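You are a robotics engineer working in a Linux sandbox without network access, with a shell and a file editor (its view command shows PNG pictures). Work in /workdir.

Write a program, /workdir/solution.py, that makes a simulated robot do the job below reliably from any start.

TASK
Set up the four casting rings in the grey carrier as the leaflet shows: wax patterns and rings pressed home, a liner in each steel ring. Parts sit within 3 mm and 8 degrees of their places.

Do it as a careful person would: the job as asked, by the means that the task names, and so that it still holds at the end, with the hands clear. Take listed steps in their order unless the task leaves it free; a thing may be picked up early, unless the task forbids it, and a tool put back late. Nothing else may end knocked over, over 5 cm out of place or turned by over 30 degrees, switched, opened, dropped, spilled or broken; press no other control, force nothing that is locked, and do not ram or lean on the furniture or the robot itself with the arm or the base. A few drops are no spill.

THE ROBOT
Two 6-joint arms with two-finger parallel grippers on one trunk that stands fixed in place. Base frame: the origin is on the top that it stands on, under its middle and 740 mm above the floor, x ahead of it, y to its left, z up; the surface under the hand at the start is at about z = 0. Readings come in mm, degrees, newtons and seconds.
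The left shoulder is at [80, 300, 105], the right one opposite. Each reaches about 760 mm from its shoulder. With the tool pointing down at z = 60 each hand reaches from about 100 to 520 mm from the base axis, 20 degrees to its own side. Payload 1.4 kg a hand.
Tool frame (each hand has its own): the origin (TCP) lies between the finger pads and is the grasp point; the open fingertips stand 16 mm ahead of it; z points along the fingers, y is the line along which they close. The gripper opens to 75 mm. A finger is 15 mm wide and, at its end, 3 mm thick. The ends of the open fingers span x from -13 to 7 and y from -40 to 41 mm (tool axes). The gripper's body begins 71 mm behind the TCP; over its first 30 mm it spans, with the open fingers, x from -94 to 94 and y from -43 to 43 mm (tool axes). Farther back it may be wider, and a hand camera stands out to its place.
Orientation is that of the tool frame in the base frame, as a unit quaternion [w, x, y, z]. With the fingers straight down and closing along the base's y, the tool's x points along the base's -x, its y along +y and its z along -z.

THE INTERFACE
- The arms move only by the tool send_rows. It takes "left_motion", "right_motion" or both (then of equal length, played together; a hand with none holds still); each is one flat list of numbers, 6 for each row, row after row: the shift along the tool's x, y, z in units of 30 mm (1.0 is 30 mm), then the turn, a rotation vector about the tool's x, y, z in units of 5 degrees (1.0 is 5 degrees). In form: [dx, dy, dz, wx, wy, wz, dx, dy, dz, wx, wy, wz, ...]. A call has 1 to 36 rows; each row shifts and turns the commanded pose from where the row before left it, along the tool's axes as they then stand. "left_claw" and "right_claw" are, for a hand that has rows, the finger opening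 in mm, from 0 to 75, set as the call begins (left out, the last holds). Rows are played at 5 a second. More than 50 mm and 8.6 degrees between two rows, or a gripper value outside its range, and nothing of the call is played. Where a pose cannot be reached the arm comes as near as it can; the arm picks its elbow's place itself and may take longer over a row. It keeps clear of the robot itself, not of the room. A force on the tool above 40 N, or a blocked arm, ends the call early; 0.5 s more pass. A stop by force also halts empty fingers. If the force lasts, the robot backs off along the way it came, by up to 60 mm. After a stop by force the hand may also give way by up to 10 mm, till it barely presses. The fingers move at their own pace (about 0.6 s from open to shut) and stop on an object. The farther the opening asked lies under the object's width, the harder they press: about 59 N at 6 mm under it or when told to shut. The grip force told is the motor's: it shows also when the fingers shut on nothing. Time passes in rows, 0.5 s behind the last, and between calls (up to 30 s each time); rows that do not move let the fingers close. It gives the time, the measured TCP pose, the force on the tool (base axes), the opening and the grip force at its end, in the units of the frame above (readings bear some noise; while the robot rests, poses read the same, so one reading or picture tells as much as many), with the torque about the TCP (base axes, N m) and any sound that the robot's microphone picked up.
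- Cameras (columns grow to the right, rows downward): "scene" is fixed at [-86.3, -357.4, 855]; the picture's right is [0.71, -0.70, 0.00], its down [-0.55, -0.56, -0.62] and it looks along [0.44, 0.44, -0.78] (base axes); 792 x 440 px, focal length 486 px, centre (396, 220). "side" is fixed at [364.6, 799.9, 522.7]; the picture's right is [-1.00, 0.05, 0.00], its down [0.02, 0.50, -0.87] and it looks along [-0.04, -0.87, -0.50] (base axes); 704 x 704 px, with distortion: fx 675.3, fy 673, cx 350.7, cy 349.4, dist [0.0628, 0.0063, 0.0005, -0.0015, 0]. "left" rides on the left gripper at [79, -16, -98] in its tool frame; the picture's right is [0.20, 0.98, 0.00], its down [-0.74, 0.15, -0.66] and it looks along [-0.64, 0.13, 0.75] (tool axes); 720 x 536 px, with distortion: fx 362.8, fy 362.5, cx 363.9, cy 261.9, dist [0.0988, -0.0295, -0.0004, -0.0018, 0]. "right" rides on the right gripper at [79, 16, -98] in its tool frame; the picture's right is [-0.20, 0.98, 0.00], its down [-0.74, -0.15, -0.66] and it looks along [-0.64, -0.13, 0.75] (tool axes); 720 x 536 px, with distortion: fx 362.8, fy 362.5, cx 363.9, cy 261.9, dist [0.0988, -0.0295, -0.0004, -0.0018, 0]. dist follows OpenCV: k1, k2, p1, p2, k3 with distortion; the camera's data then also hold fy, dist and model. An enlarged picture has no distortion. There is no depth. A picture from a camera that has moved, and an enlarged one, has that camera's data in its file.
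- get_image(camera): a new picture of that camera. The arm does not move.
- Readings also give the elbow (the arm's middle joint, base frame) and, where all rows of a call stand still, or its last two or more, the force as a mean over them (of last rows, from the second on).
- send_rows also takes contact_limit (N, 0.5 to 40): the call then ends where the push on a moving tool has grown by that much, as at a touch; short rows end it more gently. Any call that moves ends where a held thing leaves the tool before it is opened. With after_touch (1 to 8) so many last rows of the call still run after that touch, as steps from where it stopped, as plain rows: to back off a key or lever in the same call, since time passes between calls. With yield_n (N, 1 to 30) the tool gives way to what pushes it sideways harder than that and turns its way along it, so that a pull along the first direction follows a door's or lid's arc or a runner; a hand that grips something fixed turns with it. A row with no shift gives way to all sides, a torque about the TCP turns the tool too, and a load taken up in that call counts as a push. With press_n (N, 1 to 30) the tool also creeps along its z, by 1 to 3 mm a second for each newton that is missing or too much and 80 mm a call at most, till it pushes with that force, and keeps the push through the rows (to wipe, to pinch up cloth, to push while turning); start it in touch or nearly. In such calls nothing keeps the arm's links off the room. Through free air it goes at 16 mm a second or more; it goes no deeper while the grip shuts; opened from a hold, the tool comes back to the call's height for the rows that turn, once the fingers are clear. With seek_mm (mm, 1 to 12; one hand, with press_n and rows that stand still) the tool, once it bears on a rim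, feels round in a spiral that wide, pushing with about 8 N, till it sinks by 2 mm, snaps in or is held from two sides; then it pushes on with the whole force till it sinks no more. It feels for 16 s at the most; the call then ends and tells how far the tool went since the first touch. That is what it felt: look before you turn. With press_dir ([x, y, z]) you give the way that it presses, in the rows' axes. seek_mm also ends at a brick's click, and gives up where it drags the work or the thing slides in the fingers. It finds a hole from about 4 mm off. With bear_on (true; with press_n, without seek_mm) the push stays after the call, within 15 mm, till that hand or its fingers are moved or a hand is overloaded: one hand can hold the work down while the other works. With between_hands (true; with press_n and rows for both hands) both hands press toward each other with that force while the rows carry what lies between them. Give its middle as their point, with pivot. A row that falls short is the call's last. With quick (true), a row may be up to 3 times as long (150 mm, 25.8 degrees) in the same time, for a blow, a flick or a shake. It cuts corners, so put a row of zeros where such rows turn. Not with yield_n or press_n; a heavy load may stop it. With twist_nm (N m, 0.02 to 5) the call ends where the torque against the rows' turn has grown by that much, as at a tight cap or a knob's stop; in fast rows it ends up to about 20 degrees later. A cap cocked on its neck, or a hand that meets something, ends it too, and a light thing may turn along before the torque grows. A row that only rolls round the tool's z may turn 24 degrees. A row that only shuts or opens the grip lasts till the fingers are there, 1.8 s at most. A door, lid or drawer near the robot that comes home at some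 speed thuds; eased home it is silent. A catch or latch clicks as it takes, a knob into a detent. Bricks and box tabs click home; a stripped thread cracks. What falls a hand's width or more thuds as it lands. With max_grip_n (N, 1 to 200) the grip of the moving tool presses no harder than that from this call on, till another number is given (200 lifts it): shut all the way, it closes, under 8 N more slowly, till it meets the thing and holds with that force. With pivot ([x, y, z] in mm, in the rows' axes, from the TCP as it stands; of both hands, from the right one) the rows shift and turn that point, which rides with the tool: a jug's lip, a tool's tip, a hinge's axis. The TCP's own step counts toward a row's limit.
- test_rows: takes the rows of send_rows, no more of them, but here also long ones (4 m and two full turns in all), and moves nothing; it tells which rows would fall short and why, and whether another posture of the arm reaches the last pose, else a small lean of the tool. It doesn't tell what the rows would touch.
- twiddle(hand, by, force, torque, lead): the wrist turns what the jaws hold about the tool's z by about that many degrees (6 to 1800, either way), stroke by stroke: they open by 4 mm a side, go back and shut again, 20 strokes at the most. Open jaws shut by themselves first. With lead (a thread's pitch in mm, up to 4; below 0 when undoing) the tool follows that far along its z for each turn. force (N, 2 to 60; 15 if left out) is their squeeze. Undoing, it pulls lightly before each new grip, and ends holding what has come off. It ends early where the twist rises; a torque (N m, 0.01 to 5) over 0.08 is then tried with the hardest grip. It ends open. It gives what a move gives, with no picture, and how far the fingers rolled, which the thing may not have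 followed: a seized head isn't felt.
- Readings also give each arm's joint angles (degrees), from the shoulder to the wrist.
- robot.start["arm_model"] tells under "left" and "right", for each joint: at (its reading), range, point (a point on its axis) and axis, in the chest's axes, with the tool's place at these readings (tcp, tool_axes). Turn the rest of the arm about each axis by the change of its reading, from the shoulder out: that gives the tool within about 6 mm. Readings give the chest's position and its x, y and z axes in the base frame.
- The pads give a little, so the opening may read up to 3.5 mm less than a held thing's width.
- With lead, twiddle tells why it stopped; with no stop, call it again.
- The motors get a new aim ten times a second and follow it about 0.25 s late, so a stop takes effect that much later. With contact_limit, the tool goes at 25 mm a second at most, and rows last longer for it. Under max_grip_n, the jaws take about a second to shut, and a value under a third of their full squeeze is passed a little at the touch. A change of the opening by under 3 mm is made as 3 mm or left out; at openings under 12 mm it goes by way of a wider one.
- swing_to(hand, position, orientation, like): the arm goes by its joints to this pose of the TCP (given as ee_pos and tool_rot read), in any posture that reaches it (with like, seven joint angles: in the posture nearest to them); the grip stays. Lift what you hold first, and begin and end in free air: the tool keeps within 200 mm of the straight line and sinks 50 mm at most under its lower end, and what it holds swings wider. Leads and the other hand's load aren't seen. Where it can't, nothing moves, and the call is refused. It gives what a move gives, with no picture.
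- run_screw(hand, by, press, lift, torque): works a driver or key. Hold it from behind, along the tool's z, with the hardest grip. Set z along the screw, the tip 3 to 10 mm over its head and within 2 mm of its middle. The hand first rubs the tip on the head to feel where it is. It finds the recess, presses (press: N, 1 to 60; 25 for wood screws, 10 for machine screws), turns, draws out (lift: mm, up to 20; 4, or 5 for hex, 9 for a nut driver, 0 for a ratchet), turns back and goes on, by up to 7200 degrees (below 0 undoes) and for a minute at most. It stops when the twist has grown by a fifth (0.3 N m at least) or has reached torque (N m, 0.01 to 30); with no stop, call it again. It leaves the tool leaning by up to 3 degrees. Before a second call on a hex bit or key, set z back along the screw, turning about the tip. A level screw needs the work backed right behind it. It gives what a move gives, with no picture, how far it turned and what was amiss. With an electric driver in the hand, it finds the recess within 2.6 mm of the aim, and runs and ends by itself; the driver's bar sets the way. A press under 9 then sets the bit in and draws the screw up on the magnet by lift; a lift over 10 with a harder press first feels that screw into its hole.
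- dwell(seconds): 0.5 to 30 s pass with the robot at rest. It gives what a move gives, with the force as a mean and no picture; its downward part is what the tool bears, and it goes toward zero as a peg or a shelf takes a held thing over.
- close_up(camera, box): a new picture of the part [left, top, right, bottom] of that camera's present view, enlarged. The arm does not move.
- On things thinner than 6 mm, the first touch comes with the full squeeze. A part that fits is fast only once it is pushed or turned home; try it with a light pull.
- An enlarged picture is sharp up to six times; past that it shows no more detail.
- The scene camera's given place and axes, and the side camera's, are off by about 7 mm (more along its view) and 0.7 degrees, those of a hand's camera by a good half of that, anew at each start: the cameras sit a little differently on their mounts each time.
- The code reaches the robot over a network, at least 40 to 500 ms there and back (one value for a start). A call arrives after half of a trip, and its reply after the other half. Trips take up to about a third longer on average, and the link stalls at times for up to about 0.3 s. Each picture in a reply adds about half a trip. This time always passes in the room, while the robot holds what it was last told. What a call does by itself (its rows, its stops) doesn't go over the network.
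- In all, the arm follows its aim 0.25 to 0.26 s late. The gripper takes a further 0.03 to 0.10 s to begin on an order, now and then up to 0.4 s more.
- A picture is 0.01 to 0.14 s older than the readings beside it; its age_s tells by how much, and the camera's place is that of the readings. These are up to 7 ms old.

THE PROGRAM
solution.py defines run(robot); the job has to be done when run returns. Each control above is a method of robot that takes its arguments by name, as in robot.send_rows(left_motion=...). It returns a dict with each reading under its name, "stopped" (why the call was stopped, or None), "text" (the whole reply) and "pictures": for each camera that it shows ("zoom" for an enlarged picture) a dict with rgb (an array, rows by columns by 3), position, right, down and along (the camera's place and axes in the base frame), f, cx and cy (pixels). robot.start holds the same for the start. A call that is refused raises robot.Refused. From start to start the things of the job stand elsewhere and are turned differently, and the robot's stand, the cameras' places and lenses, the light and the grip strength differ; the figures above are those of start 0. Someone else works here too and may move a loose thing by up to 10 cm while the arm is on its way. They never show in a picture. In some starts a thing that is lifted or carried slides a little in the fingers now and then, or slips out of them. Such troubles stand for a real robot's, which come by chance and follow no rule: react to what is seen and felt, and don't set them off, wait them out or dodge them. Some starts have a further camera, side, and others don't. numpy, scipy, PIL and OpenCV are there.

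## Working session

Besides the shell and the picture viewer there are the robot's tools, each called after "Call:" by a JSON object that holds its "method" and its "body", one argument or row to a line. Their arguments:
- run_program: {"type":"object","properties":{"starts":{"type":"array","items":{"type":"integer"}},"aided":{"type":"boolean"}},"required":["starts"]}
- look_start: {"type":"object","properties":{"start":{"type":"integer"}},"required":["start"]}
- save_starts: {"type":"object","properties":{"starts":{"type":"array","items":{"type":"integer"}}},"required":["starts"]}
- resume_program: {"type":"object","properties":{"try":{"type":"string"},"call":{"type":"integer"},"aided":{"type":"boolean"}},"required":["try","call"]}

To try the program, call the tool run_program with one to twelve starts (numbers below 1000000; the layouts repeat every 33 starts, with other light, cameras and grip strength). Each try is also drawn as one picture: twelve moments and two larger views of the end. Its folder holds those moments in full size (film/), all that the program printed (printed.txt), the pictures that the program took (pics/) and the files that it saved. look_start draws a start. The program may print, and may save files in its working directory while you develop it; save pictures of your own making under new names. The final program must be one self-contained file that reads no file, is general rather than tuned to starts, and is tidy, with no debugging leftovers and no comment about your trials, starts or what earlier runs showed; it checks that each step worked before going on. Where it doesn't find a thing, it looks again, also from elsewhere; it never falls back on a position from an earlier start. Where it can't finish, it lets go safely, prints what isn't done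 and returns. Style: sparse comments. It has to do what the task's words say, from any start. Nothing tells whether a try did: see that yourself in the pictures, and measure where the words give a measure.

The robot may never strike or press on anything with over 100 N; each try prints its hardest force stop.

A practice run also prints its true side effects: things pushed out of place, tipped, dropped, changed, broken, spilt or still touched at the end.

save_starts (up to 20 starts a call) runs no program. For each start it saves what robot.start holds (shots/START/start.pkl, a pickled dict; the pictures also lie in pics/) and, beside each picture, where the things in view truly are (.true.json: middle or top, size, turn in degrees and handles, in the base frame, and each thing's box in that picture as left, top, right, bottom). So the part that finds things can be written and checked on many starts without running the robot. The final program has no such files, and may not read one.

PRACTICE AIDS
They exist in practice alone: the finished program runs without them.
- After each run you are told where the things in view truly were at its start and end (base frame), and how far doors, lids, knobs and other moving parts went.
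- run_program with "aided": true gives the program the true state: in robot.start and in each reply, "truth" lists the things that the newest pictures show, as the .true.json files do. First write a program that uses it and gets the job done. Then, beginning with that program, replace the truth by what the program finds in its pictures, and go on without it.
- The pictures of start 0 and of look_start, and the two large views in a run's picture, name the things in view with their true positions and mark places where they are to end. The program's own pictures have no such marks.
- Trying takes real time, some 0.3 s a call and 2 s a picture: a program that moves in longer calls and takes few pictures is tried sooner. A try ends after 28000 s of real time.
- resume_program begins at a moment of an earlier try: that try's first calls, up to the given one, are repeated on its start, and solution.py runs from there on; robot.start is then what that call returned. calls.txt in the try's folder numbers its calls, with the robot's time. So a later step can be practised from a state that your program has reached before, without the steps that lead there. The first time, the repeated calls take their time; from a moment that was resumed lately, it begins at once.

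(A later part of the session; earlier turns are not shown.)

Call:
{"method": "resume_program", "body": {
  "try": "019_start0",
  "call": 259
}}

```text
start 0: the program ran to its end; ended at 637 s after 64 calls; force stops 0; side effects: none; picture: runs/021_start0/film.png
truly, at the start (base frame, mm): ring carrier middle [255.0, 19.0, 7.0], turned -95.0 degrees; red sprue base middle [139.0, 183.0, 11.0], turned 15.0 degrees; small ring liner middle [411.0, -13.0, 25.0], turned -34.0 degrees; green sprue base middle [348.0, 161.0, 11.0], turned -32.0 degrees; yellow sprue base middle [270.0, 302.0, 11.0], turned 79.0 degrees; blue sprue base middle [249.0, 145.0, 11.0], turned -90.0 degrees; large ring liner middle [410.0, -181.0, 25.0], turned -113.0 degrees; red wax pattern middle [361.0, 310.0, 4.0], turned -158.0 degrees; small steel ring middle [183.0, -115.0, 17.0], turned -75.0 degrees; green wax pattern middle [554.0, 286.0, 4.0], turned 41.0 degrees; green silicone ring middle [385.0, -84.0, 20.0], turned 52.0 degrees; yellow wax pattern middle [409.0, 51.0, 6.0], turned -55.0 degrees; yellow silicone ring middle [207.0, -226.0, 27.0], turned -127.0 degrees; blue wax pattern middle [440.0, 285.0, 7.0], turned 82.0 degrees; large steel ring middle [403.0, -268.0, 27.0], turned -160.0 degrees; green post middle [442.0, -338.0, 53.0], turned -90.0 degrees
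truly, at the end (base frame, mm): ring carrier middle [255.0, 19.0, 7.0], turned -95.0 degrees; red sprue base middle [222.0, 58.0, 19.0], turned -41.0 degrees; small ring liner middle [411.0, -13.0, 25.0], turned -34.0 degrees; green sprue base middle [217.0, -15.0, 19.0], turned 159.0 degrees; yellow sprue base middle [292.0, 53.0, 21.0], turned 82.0 degrees; blue sprue base middle [286.0, -21.0, 19.0], turned -42.0 degrees; large ring liner middle [410.0, -181.0, 25.0], turned -113.0 degrees; red wax pattern middle [222.0, 58.0, 39.0], turned 135.0 degrees; small steel ring middle [183.0, -115.0, 17.0], turned -75.0 degrees; green wax pattern middle [554.0, 286.0, 4.0], turned 41.0 degrees; green silicone ring middle [385.0, -84.0, 20.0], turned 52.0 degrees; yellow wax pattern middle [409.0, 51.0, 6.0], turned -55.0 degrees; yellow silicone ring middle [207.0, -226.0, 27.0], turned -127.0 degrees; blue wax pattern middle [440.0, 285.0, 7.0], turned 82.0 degrees; large steel ring middle [403.0, -268.0, 27.0], turned -160.0 degrees; wax stand middle [424.0, 185.0, 9.0], turned -90.0 degrees
red wax pattern self.anchored(arm, part, np.r_[seat[:2], MOUTH_HEIGHT[part.kind] + 12]) for arm in arms]
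             ~~~~~~~~~~~~~^^^^^^^^^^^^^^^^^^^^^^^^^^^^^^^^^^^^^^^^^^^^^^^^^^^^^^^^^^
  File "solution.py", line 1385, in anchored
    raise Setback('its place has moved')
<run_path>.Setback: its place has moved
```

```bash
cd /workdir; ls; wc -l src/*; cat runs/021_start0/log.txt; ls runs/021_start0
```

```text
dev
m.py
m1.png
m2.png
pics
runs
shots
solution.py
src
start0
tr.py
  169 src/a_geometry.py
  221 src/b_arm.py
  155 src/c_view.py
  153 src/d_shapes.py
  258 src/d_things.py
  249 src/e_world.py
   11 src/ed.py
  337 src/f_job.py
   33 src/fake.py
    2 src/mk.sh
   97 src/x_dev.py
 1685 total
[259] ===== red wax pattern t=0
[265] #1 inspect share 0.80
[265] plan red wax pattern worth 15.4 left tilt 34 False
[267] #2 pregrasp share 0.84
[273] grasp miss True [ 1.  -0.6 -2.1  0.4 -0.9 -1.5] 2.25
[275] width 9.2 10.0
[277] #3 in hand share 0.77 [ 0.5  0.2  0.5 -1.3 -2.   1.5]
[277] fitting 15.0 tilt 58
[279] #4 anchor share 0.93 [-0.7  0.2 -0.6]
[279] #5 sight share 0.69 [ 0.4 -0.1 -0.4  0.3  0.7 -0.4]
[281] witness [ -38.8 -166.2  109.6] 0.64
[282] #6 anchor share 0.96 [-1.4  0.1 -0.7]
[283] #7 anchor share 0.96 [-1.3  0.2 -0.3]
[283] #8 sight share 0.73 [ 1.4 -0.3 -0.7 -0.5 -6.1  0.8]
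[283] off hover [ 3.   0.2  0.3  0.5 -6.2  0. ]
[287] line up True
[288] #9 anchor share 0.90 [-1.1  0.3 -0.6]
[289] #10 anchor share 0.95 [-0.7  0.6  0.7]
[289] #11 sight share 0.80 [ 0.  -0.   0.3 -0.3 -0.2  0.3]
[289] off hover [ 0.5 -0.3 -0.   0.9 -0.5  0. ]
[292] lowered -2.07 [ 0.4 -0.8 -7.1]
[292] lowered 7 -0.07 [ 0.4 -0.8 -7.1]
[293] #12 anchor share 0.90 [-1.1 -0.  -0.8]
[294] #13 anchor share 0.93 [-0.2  0.8  1.4]
[294] #14 sight share 0.79 [ 0.1  0.  -0.3  0.   0.8 -0. ]
[294]    seen at [-0.1  0.2 -6.9] 1.83
[295] lowered 9 -0.03 [ 0.7 -0.9 -9. ]
[296] #15 anchor share 0.88 [-1.   0.1 -0.7]
[297] #16 anchor share 0.94 [-0.   0.8  1.6]
[297] #17 sight share 0.70 [-0.3 -0.1  0.   0.1  0.4  0.4]
[297]    seen at [ 0.2 -0.1 -8.8] 2.71
[300] lowered 11 2.99 [ 3.9 -6.1 -8. ]
[301] #18 anchor share 0.58 [ 0.3 -1.8  0.5]
[302] #19 anchor share 0.54 [ 1.  -0.2  2.1]
[302] #20 sight share 0.73 [ 0.6  0.3 -1.3 -0.2 -0.6  0.2]
[302]    seen at [ 1.8 -2.2 -8.7] 1.92
[305] #21 anchor share 0.94 [ 0.  -1.1 -0.5]
[306] #22 anchor share 0.93 [1.  0.2 2.7]
[306] #23 review share 0.46 [ 3.4 -3.1 15.8] 5.24
[306] press plan 14.89 left 0.0
[310] witness [ -33.4 -234.7  156.8] 0.54
[311] #24 anchor share 0.89 [-0.9 -0.2 -1.1]
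[312] #25 anchor share 0.93 [-0.1 -0.2 -0.9]
[312] #26 review share 0.51 [ 2.4 -3.3 20.8] 9.48
[315] line up True
[316] touch -0.04 [-1.6  0.2 -1. ]
[317]    force [-0.1  0.9  0.7] [-1.1  0.   1.5]
[318] pressed 3 [-1.8  0.1 -1.4]
[319] #27 anchor share 0.86 [-0.1 -1.9 -0.5]
[320] #28 anchor share 0.92 [1.3 0.  1.1]
[320] #29 review share 0.63 [ 1.6 -2.2 20.7] 10.4
[321]    force [-0.1  0.6  2.6] [ 0.7 -2.9  0.8]
[322] pressed 6 [-0.1 -3.2 -2.3]
[323] #30 anchor share 0.39 [-0.1 -0.3 -1.3]
[323] Traceback (most recent call last):
  File "solution.py", line 1634, in run
    w.install(part)
    ~~~~~~~~~^^^^^^
  File "solution.py", line 1540, in install
    self.press_home(part)
    ~~~~~~~~~~~~~~~^^^^^^
  File "solution.py", line 1509, in press_home
    self.review(arms, part)
    ~~~~~~~~~~~^^^^^^^^^^^^
  File "solution.py", line 1477, in review
    views = [self.anchored(arm, part, np.r_[seat[:2], MOUTH_HEIGHT[part.kind] + 12]) for arm in arms]
             ~~~~~~~~~~~~~^^^^^^^^^^^^^^^^^^^^^^^^^^^^^^^^^^^^^^^^^^^^^^^^^^^^^^^^^^
  File "solution.py", line 1385, in anchored
    raise Setback('its place has moved')
<run_path>.Setback: its place has moved

calls.txt
ck259.pkl
ck323.pkl
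film
film.png
log.txt
pics
printed.txt
solution.py
v001.jpg
v001.pkl
v002.jpg
v002.pkl
v003.jpg
v003.pkl
v004.jpg
v004.pkl
v005.jpg
v005.pkl
v006.jpg
v006.pkl
v007.jpg
v007.pkl
v008.jpg
v008.pkl
v009.jpg
v009.pkl
v010.jpg
v010.pkl
v011.jpg
v011.pkl
v012.jpg
v012.pkl
v013.jpg
v013.pkl
v014.jpg
v014.pkl
v015.jpg
v015.pkl
v016.jpg
v016.pkl
v017.jpg
v017.pkl
v018.jpg
v018.pkl
v019.jpg
v019.pkl
v020.jpg
v020.pkl
v021.jpg
v021.pkl
v022.jpg
v022.pkl
v023.jpg
v023.pkl
v024.jpg
v024.pkl
v025.jpg
v025.pkl
v026.jpg
v026.pkl
v027.jpg
v027.pkl
v028.jpg
v028.pkl
v029.jpg
v029.pkl
v030.jpg
v030.pkl
```

```bash
cd /workdir; cat src/a_geometry.py src/b_arm.py
```

```text
"""Sets up the four casting rings in the grey carrier. Lengths are in mm, angles in radians."""
import itertools

import cv2
import numpy as np
from scipy import ndimage
from scipy.optimize import least_squares
from scipy.spatial.transform import Rotation

DEG = np.pi / 180
X, Y, Z = 0, 1, 2
UP = np.array([0., 0., 1.])
rng = np.random.default_rng(0)
inv = np.linalg.inv


class Setback(Exception):
    """A step did not work and may be tried again."""


# ---------------------------------------------------------------- geometry

def shift(x=0., y=0., z=0.):
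    x, y, z = np.broadcast_arrays(x, y, z)
    T = np.tile(np.eye(4), x.shape + (1, 1))
    T[..., 0, 3], T[..., 1, 3], T[..., 2, 3] = x, y, z
    return T


def turn(axis, angle):
    T = np.tile(np.eye(4), np.shape(angle) + (1, 1))
    i, j = (axis + 1) % 3, (axis + 2) % 3
    T[..., i, i] = T[..., j, j] = np.cos(angle)
    T[..., j, i] = np.sin(angle)
    T[..., i, j] = -T[..., j, i]
    return T


def twist(v):
    """The pose for a shift and a rotation vector."""
    T = shift(*v[..., :3].T)
    T[..., :3, :3] = Rotation.from_rotvec(v[..., 3:]).as_matrix()
    return T


def nudged(T, x, pivot):
    """A pose shifted and turned in the frame of a pivot."""
    return pivot @ twist(x) @ inv(pivot) @ T


def untwist(T):
    return np.concatenate([T[..., :3, 3], Rotation.from_matrix(T[..., :3, :3]).as_rotvec()], -1)


def apply(T, points):
    points = np.asarray(points, float)
    origin = T[..., :3, 3] if points.ndim == 1 else T[..., None, :3, 3]
    return points @ np.swapaxes(T[..., :3, :3], -1, -2) + origin


def length(v):
    return np.linalg.norm(v, axis=-1)


def unit(v):
    return v / (length(v)[..., None] + 1e-12)


def lean(T):
    """The angle between a pose's z axis and the vertical."""
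    return np.arccos(np.clip(T[..., 2, 2], -1, 1))


def grid(*axes):
    return np.stack(np.meshgrid(*axes, indexing='ij'), -1).reshape(-1, len(axes))


def segment_distance(points, a, b):
    a, d = np.asarray(a, float), np.subtract(b, a)
    t = np.clip(((points - a) * d).sum(-1) / (d * d).sum(-1), 0, 1)
    return length(points - a - t[..., None] * d)


# ---------------------------------------------------------------- kinematics

LINKS = [((0, 0, 0), Z), ((20, 0, 0), Y), ((0, 0, 264), Y), ((245, 0, 60), Y), ((0, 0, -74), X), ((0, 0, 0), Z)]
DOWN = np.diag([-1., 1., -1., 1.])
FLANGE = DOWN @ shift(44, 0, 166.25)
MASSES = [(1, (0, 0, 132), 1.2), (2, (122, 0, 30), 1.), (3, (30, 0, -44), .5), (4, (0, 0, 0), .4), (6, (-40, 0, -95), .7)]


def frames(q):
    """The frames after each joint, then the tool's, seen from the shoulder."""
    T, out = np.eye(4), []
    for j, (offset, axis) in enumerate(LINKS):
        T = T @ shift(*offset) @ turn(axis, q[..., j])
        out.append(T)
    return out + [T @ FLANGE]


def solve(T):
    """Joint angles for tool poses seen from the shoulder; NaN where out of reach."""
    wrist = T @ inv(FLANGE)
    x, y, z = np.moveaxis(wrist[..., :3, 3], -1, 0)
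    heading = np.arctan2(y, x)
    M = turn(Z, -heading) @ wrist
    pitch = np.arctan2(M[..., 0, 2], M[..., 2, 2])
    r, z = np.hypot(x, y) - 20 + 74 * np.sin(pitch), z + 74 * np.cos(pitch)
    upper, fore = 264., np.hypot(245., 60.)
    cosine = (r * r + z * z - upper ** 2 - fore ** 2) / (2 * upper * fore)
    bend = np.arccos(np.where(abs(cosine) < 1, cosine, np.nan))
    shoulder = np.arctan2(r, z) - np.arctan2(fore * np.sin(bend), upper + fore * cosine)
    elbow = bend - np.arctan2(245., 60.)
    return np.stack([heading, shoulder, elbow, pitch - shoulder - elbow, -np.arcsin(np.clip(M[..., 1, 2], -1, 1)),
                     np.arctan2(M[..., 1, 0], M[..., 1, 1])], -1)


def jacobian(q, point=(0, 0, 0)):
    F = frames(q)
    axes = np.array([F[j][:3, axis] for j, (_, axis) in enumerate(LINKS)])
    levers = apply(F[6], point) - np.array([f[:3, 3] for f in F[:6]])
    return np.vstack([np.cross(axes, levers).T, axes.T])


def gravity(q):
    """The torque of the arm's weight on each joint, in N m."""
    F = frames(q)
    torque = np.zeros(np.shape(q))
    for k, centre, mass in MASSES:
        for j, (_, axis) in enumerate(LINKS[:k + 1]):
            moment = np.cross(apply(F[k], centre) - F[j][..., :3, 3], UP * -.00981 * mass)
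            torque[..., j] += (moment * F[j][..., :3, axis]).sum(-1)
    return torque


def tool_pose(point, yaw, tilt, roll=0.):
    """Fingers down at a point; a positive tilt points them toward the camera's side."""
    return shift(*np.moveaxis(np.asarray(point, float), -1, 0)) @ turn(Z, yaw) @ DOWN @ turn(Y, tilt) @ turn(X, roll)


# The robot's shape as balls: (x, z, radius) for a finger, (x, y, z, radius) otherwise.
FINGER = np.array([(5, 14, 2), (1, 14, 2), (-3, 14, 2), (4, 7, 3), (-2, 7, 3), (-8, 7, 3), (3, -1, 4), (-6, -1, 4),
                   (-14, -1, 4), (2, -11, 5), (-10, -11, 5), (-21, -11, 5), (0, -23, 7), (-15, -23, 7), (-29, -23, 7),
                   (-2, -37, 9), (-21, -37, 9), (-40, -38, 9), (-3, -54, 11), (-28, -54, 11), (-52, -50, 11),
                   (-68, -57, 11), (-85, -62, 11), (-3, -68, 11), (-28, -68, 11), (-55, -68, 11)], float)
BODY = np.array([(x, y, -76, 16) for x in (-82, -57, -32, -7) for y in (-27, 0, 27)] + [(-80, 0, -98, 18)]
                + [(-44, 0, z, 32) for z in (-100, -125, -150, -175)], float)
BRACKET = np.array([(x, -.14 * (x + 44), .14 * x - 121, 8) for x in range(-5, 71, 15)] + [(86, -18, -107, 18)], float)
LIMBS = {3: np.array([(50, 0, -74, 38), (72, 0, -74, 36), (35, 0, -29, 34), (0, 0, 0, 42)], float),
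         2: np.array([(245 * t, 0, 60 * t, 46) for t in (.8, .6, .4, .2, 0)]),
         1: np.array([(0, 0, 264 * t, 42) for t in (.8, .6, .4, .2, 0)])}


FINGER_FILLING = np.array([(x, 16 - back, r) for back in 11 * 1.14 ** np.arange(14) - 10 for r in [1.4 + .14 * back]
                           for x in np.linspace(7 - r, r - 5 - .82 * back, 7)])


def finger_balls(finger, width):
    x, z, r = np.repeat(finger, 2, 0).T
    return np.c_[x, (width / 2 + .8 * r) * np.tile([-1, 1], len(finger)), z, r]


def hand_balls(side, width):
    return np.vstack([finger_balls(FINGER, width), BODY, BRACKET * [1, side, 1, 1]])


def place_balls(T, balls):
    centres = apply(T, balls[:, :3])
    return np.concatenate([centres, np.broadcast_to(balls[:, 3:], centres.shape[:-1] + (1,))], -1)


# ---------------------------------------------------------------- one arm

STIFFNESS = np.array([80, 80, 80, 10, 10, 10.])
FRICTION = np.array([.42, .7, .9, 1.2, 1.1, 1.]) * DEG
JITTER = np.array([.12, .18, .18, .2, .2, .2]) * DEG
# What is calibrated: the arm's mount, the camera's mount, joint offsets, joint flex and backlash.
ERROR_MEAN = np.r_[np.zeros(18), np.array([0, .03, .03, .45, .6, .5, -.17, -.07, -.03, -.06, -.12, -.07]) * DEG]
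ERROR_SPREAD = np.r_[10, 5, 4, np.array([.7, 1, .7]) * DEG, 3, 3, 3, [.4 * DEG] * 3, [3 * DEG] * 6,
                     np.array([.01, .08, .08, .25, .25, .25] + [.07] * 6) * DEG]


class Arm:
    def __init__(self, robot, name):
        self.robot, self.name, self.side = robot, name, 1 if name == 'left' else -1
        self.shoulder = shift(60, 300 * self.side, 105)
        self.mount = shift(78.6, -16.3 * self.side, -98) @ turn(Z, -(90 + 11.7 * self.side) * DEG) \
            @ turn(X, 41.06 * DEG) @ turn(Z, np.pi)
        self.low, self.high = np.array([[-145, -88, -88, -178, -88, -118], [145, 118, 85, -2, 88, 118]]) * DEG
        self.lens = robot.start['pictures'][name]
        self.errors, self.cast = ERROR_MEAN.copy(), np.zeros(2, np.float32)
        self.lag_precision = np.tile(np.diag([1 / .3, 1 / .1, 1 / .4, 1 / .1]) ** 2, (6, 1, 1))
        self.lag_evidence = np.array([self.lag_precision[j] @ [FRICTION[j], .05 * DEG, 0, 0] for j in range(6)])
        self.held, self.in_hand = None, None
        self.read(robot.start)
        self.aim = self.q.copy()

    def read(self, reply):
        a, s = reply[self.name + '_joint angles'], self.side
        q = np.array([-s * a[0], a[1], a[3] - 90, a[4] - 90, s * (a[5] - 90), s * a[6]]) * DEG
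        J = jacobian(q)[:3] / .13
        miss = (reply[self.name + '_ee_pos'] - self.nominal(q)[:3, 3]) / .13
        self.q = q + np.linalg.solve(J.T @ J + np.eye(6) / (.035 * DEG) ** 2, J.T @ miss)
        self.width = reply[self.name + '_width']

    def nominal(self, q):
        return self.shoulder @ frames(q)[6]

    def bent(self, q, strain=0., errors=None):
        """True joint angles for motor angles q; strain is the aim's lead over them."""
        e = self.errors if errors is None else errors
        return q + e[12:18] + e[18:24] * gravity(q) + e[24:30] * np.tanh(4 * strain / DEG)

    def base(self, errors=None):
        return self.shoulder @ twist((self.errors if errors is None else errors)[:6])

    def lens_pose(self, errors=None):
        return self.mount @ twist((self.errors if errors is None else errors)[6:12])

    def tool_at(self, q, strain=0., errors=None):
        return self.base(errors) @ frames(self.bent(q, strain, errors))[6]

    @property
    def tool(self):
        return self.tool_at(self.q, self.aim - self.q)

    def joints_for(self, T):
        true = solve(inv(self.base()) @ T)
        return 2 * true - self.bent(true)

    def slack(self, q):
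        """The distance to the nearest joint limit."""
        return np.nan_to_num(np.minimum(q - self.low, self.high - q).min(-1), nan=-1)

    def balls(self, q, width, load=True):
        """The balls of the hand with its load, then of the wrist, the forearm and the upper arm."""
        F, base, hand = frames(self.bent(q)), self.base(), hand_balls(self.side, width)
        if load and self.held:
            hand = np.vstack([hand, place_balls(self.in_hand, self.held.shape.balls)])
        return np.concatenate([place_balls(base @ F[k], b) for k, b in [(6, hand), *LIMBS.items()]], -2)

    def lag_terms(self, q, way):
        load = gravity(q)
        return np.stack([way, way * abs(load), np.ones(6), load], -1)

    def lead(self, q, way):
        """How far the aim must lie beyond q to overcome friction and sag."""
        weights = np.linalg.solve(self.lag_precision, self.lag_evidence[..., None])[..., 0]
        return (self.lag_terms(q, way) * weights).sum(-1)

    def learn_lag(self, way):
        terms = self.lag_terms(self.q, way) * abs(way)[:, None] / .2
        self.lag_precision += terms[:, :, None] * terms[:, None, :]
        self.lag_evidence += terms * (self.aim - self.q)[:, None] / .2

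    def play(self, aims, hold=1, width=None, **options):
        """Sends joint aims as rows, split so that no row is too long."""
        poses, last = [self.nominal(self.aim)], self.aim
        for aim in list(aims) + [aims[-1]] * hold:
            aim = np.clip(aim, self.low + .2 * DEG, self.high - .2 * DEG)
            for count in itertools.count(1):
                T = self.nominal(np.linspace(last, aim, count + 1))
                steps = untwist(inv(T[:-1]) @ T[1:])
                if length(steps[:, :3]).max() < 45 and length(steps[:, 3:]).max() < 8.2 * DEG:
                    break
            poses, last = poses + list(T[1:]), aim
        poses = np.array(poses)
        rows = untwist(inv(poses[:-1]) @ poses[1:]) / np.repeat([30, 5 * DEG], 3)
        if width is not None:
            options[self.name + '_claw'] = float(width)
        for i in range(0, len(rows), 36):
            reply = self.robot.send_rows(**{self.name + '_motion': rows[i:i + 36].ravel().tolist()}, **options)
            self.read(reply)
            if reply['stopped'] or 'out of reach' in reply['text']:
                note('short', reply['text'][:400])
                self.recover()
                raise Setback(reply['stopped'] or 'the arm fell short')
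        self.aim = last

    def swing(self, q):
        """Sets the commanded pose absolutely."""
        T = self.nominal(q)
        self.read(self.robot.swing_to(hand=self.name, position=T[:3, 3].tolist(),
                                      orientation=np.roll(Rotation.from_matrix(T[:3, :3]).as_quat(), 1).tolist()))
        self.aim = q.copy()

    def recover(self):
        """After a stop the commanded pose is unknown: rises into free air and sets it anew."""
        T = self.nominal(self.q)
        count = int(np.clip((120 - T[2, 3]) / 10, 1, 7))
        row = np.r_[T[2, :3] / 3, 0, 0, 0]
        self.read(self.robot.send_rows(**{self.name + '_motion': np.tile(row, count).tolist()}))
        try:
            self.swing(np.clip(self.q, self.low + DEG, self.high - DEG))
        except self.robot.Refused:
            self.aim = self.q.copy()

    def follow(self, path, step=40., hold=1, **options):
        """Moves through joint waypoints, leading each joint by its friction."""
        aims, last, way = [], self.q, np.zeros(6)
        for q in path:
            travel = q - last
            way = np.where(abs(travel) > .1 * DEG, np.sign(travel), way)
            reach = abs(jacobian(q)[:3] @ travel).sum()
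            count = int(max(reach / step, abs(travel).max() / (step * .19 * DEG))) + 1
            lead = self.lead(q, way)
            aims += [p + lead for p in np.linspace(last, q, count + 1)[1:]] + [q + lead] * (count > 2)
            last = q
        self.play(aims, hold, **options)
        if hold:
            self.learn_lag(way * (abs(travel) > 2 * DEG))

    def glide(self, goal, step=12., **options):
        """Moves the tool to a pose along a straight line."""
        start = self.tool
        move = np.r_[goal[:3, 3] - start[:3, 3], untwist(inv(start) @ goal)[3:]]
        count = int(max(length(move[:3]) / step, length(move[3:]) / (5 * DEG))) + 1
        poses = [shift(*move[:3] * t) @ start @ twist(np.r_[0, 0, 0, move[3:] * t])
                 for t in np.linspace(0, 1, count + 1)[1:]]
        path = self.joints_for(np.array(poses))
        if self.slack(path).min() < -2 * DEG:
            raise Setback('out of reach')
        self.follow(path, **options)

    def grip(self, width, force=None):
        options = {} if force is None else {'max_grip_n': float(force)}
        self.play([self.aim], hold=0, width=width, **options)

    def step_joints(self, change):
        """Moves only the joints with a change; friction keeps the others where they are."""
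        way = np.sign(change)
        strain, lead = self.aim - self.q, self.lead(self.q, way)
        lead = np.where(way * (strain - lead) > 0, strain, lead)
        self.play([np.where(way != 0, self.q + change + lead, self.aim)], hold=2)

    def settle(self, point, goal, weights, tolerance, attitude, tries=8):
        """Brings a point of the tool to a goal. Each joint that moves adds its own jitter, so few are used."""
        for attempt in range(tries + 1):
            T = self.tool
            miss = weights @ (goal - apply(T, point))
            if length(miss) < tolerance or attempt == tries:
                return length(miss) < tolerance
            twist_weights = np.array([.25, .25, .1]) / DEG
            miss = np.r_[miss, twist_weights * untwist(attitude @ inv(T))[3:]]
            J = jacobian(self.bent(self.q), point)
            J = np.vstack([weights @ J[:3], twist_weights[:, None] * J[3:]])
            options = []
            for used in itertools.product((0, 1), repeat=6):
                change = np.linalg.lstsq(J * used, miss, rcond=1e-6)[0] * used
                if any(used) and self.slack(self.q + change) > min(1.5 * DEG, self.slack(self.q) - .1 * DEG):
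                    cost = ((J @ change - miss) ** 2).sum() + ((J * used * JITTER) ** 2).sum()
                    options.append((cost, tuple(change)))
            if not options:
                return False
            self.step_joints(np.array(min(options)[1]))

    def lower(self, point, height):
        """Lowers a point of the tool with the shoulder alone, which is the steadiest way. Gives how far it stays above."""
        for attempt in range(3):
            above = apply(self.tool, point)[2] - height
            if above < .7:
                break
            change = -min(above, 12 if attempt == 0 else 3) / jacobian(self.bent(self.q), point)[2, 1]
            self.step_joints(change * np.eye(6)[1])
        return apply(self.tool, point)[2] - height

    def hover(self, goal, point, height):
        """The pose from which lowering a point by this height leads to a goal."""
        q = self.joints_for(goal)
        if np.isnan(q).any():
            raise Setback('out of reach')
        return self.tool_at(q + height / jacobian(self.bent(q), point)[2, 1] * np.eye(6)[1])

    def line_up(self, goal, point, height, tolerance, tries=8):
        """Brings a point of the tool to where lowering takes it to the goal. Tells whether it is there."""
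        hover = self.hover(goal, point, height)
        drift = (apply(goal, point) - apply(hover, point)) / height
        weights = np.array([[1, 0, drift[0]], [0, 1, drift[1]], [0, 0, .25 * tolerance]])
        if tries and length(untwist(inv(hover @ shift(*point)) @ self.tool @ shift(*point)) * [1, 1, 1, 120, 120, 40]) > 6:
            self.glide(hover)
        return self.settle(point, apply(hover, point), weights, tolerance, hover, tries)

    def press(self, goal, point, force):
        """Pushes straight down at a point of the tool, by aiming each joint beyond a goal as far as its spring asks."""
        q = self.joints_for(goal)
        rest = q + self.lead(q, np.zeros(6))
        bend = -force / 1000 * jacobian(self.bent(q), point)[2] / STIFFNESS
        self.play(np.vstack([np.linspace(self.aim, rest, 4)[1:], np.linspace(rest, rest + bend, 11)[1:]]), hold=3)
        note('   force', np.array(self.robot.last[self.name + '_ft_force']), apply(self.tool, point) - apply(goal, point))
        self.play(np.linspace(self.aim, self.q + self.lead(self.q, np.zeros(6)), 5)[1:], hold=2)
```

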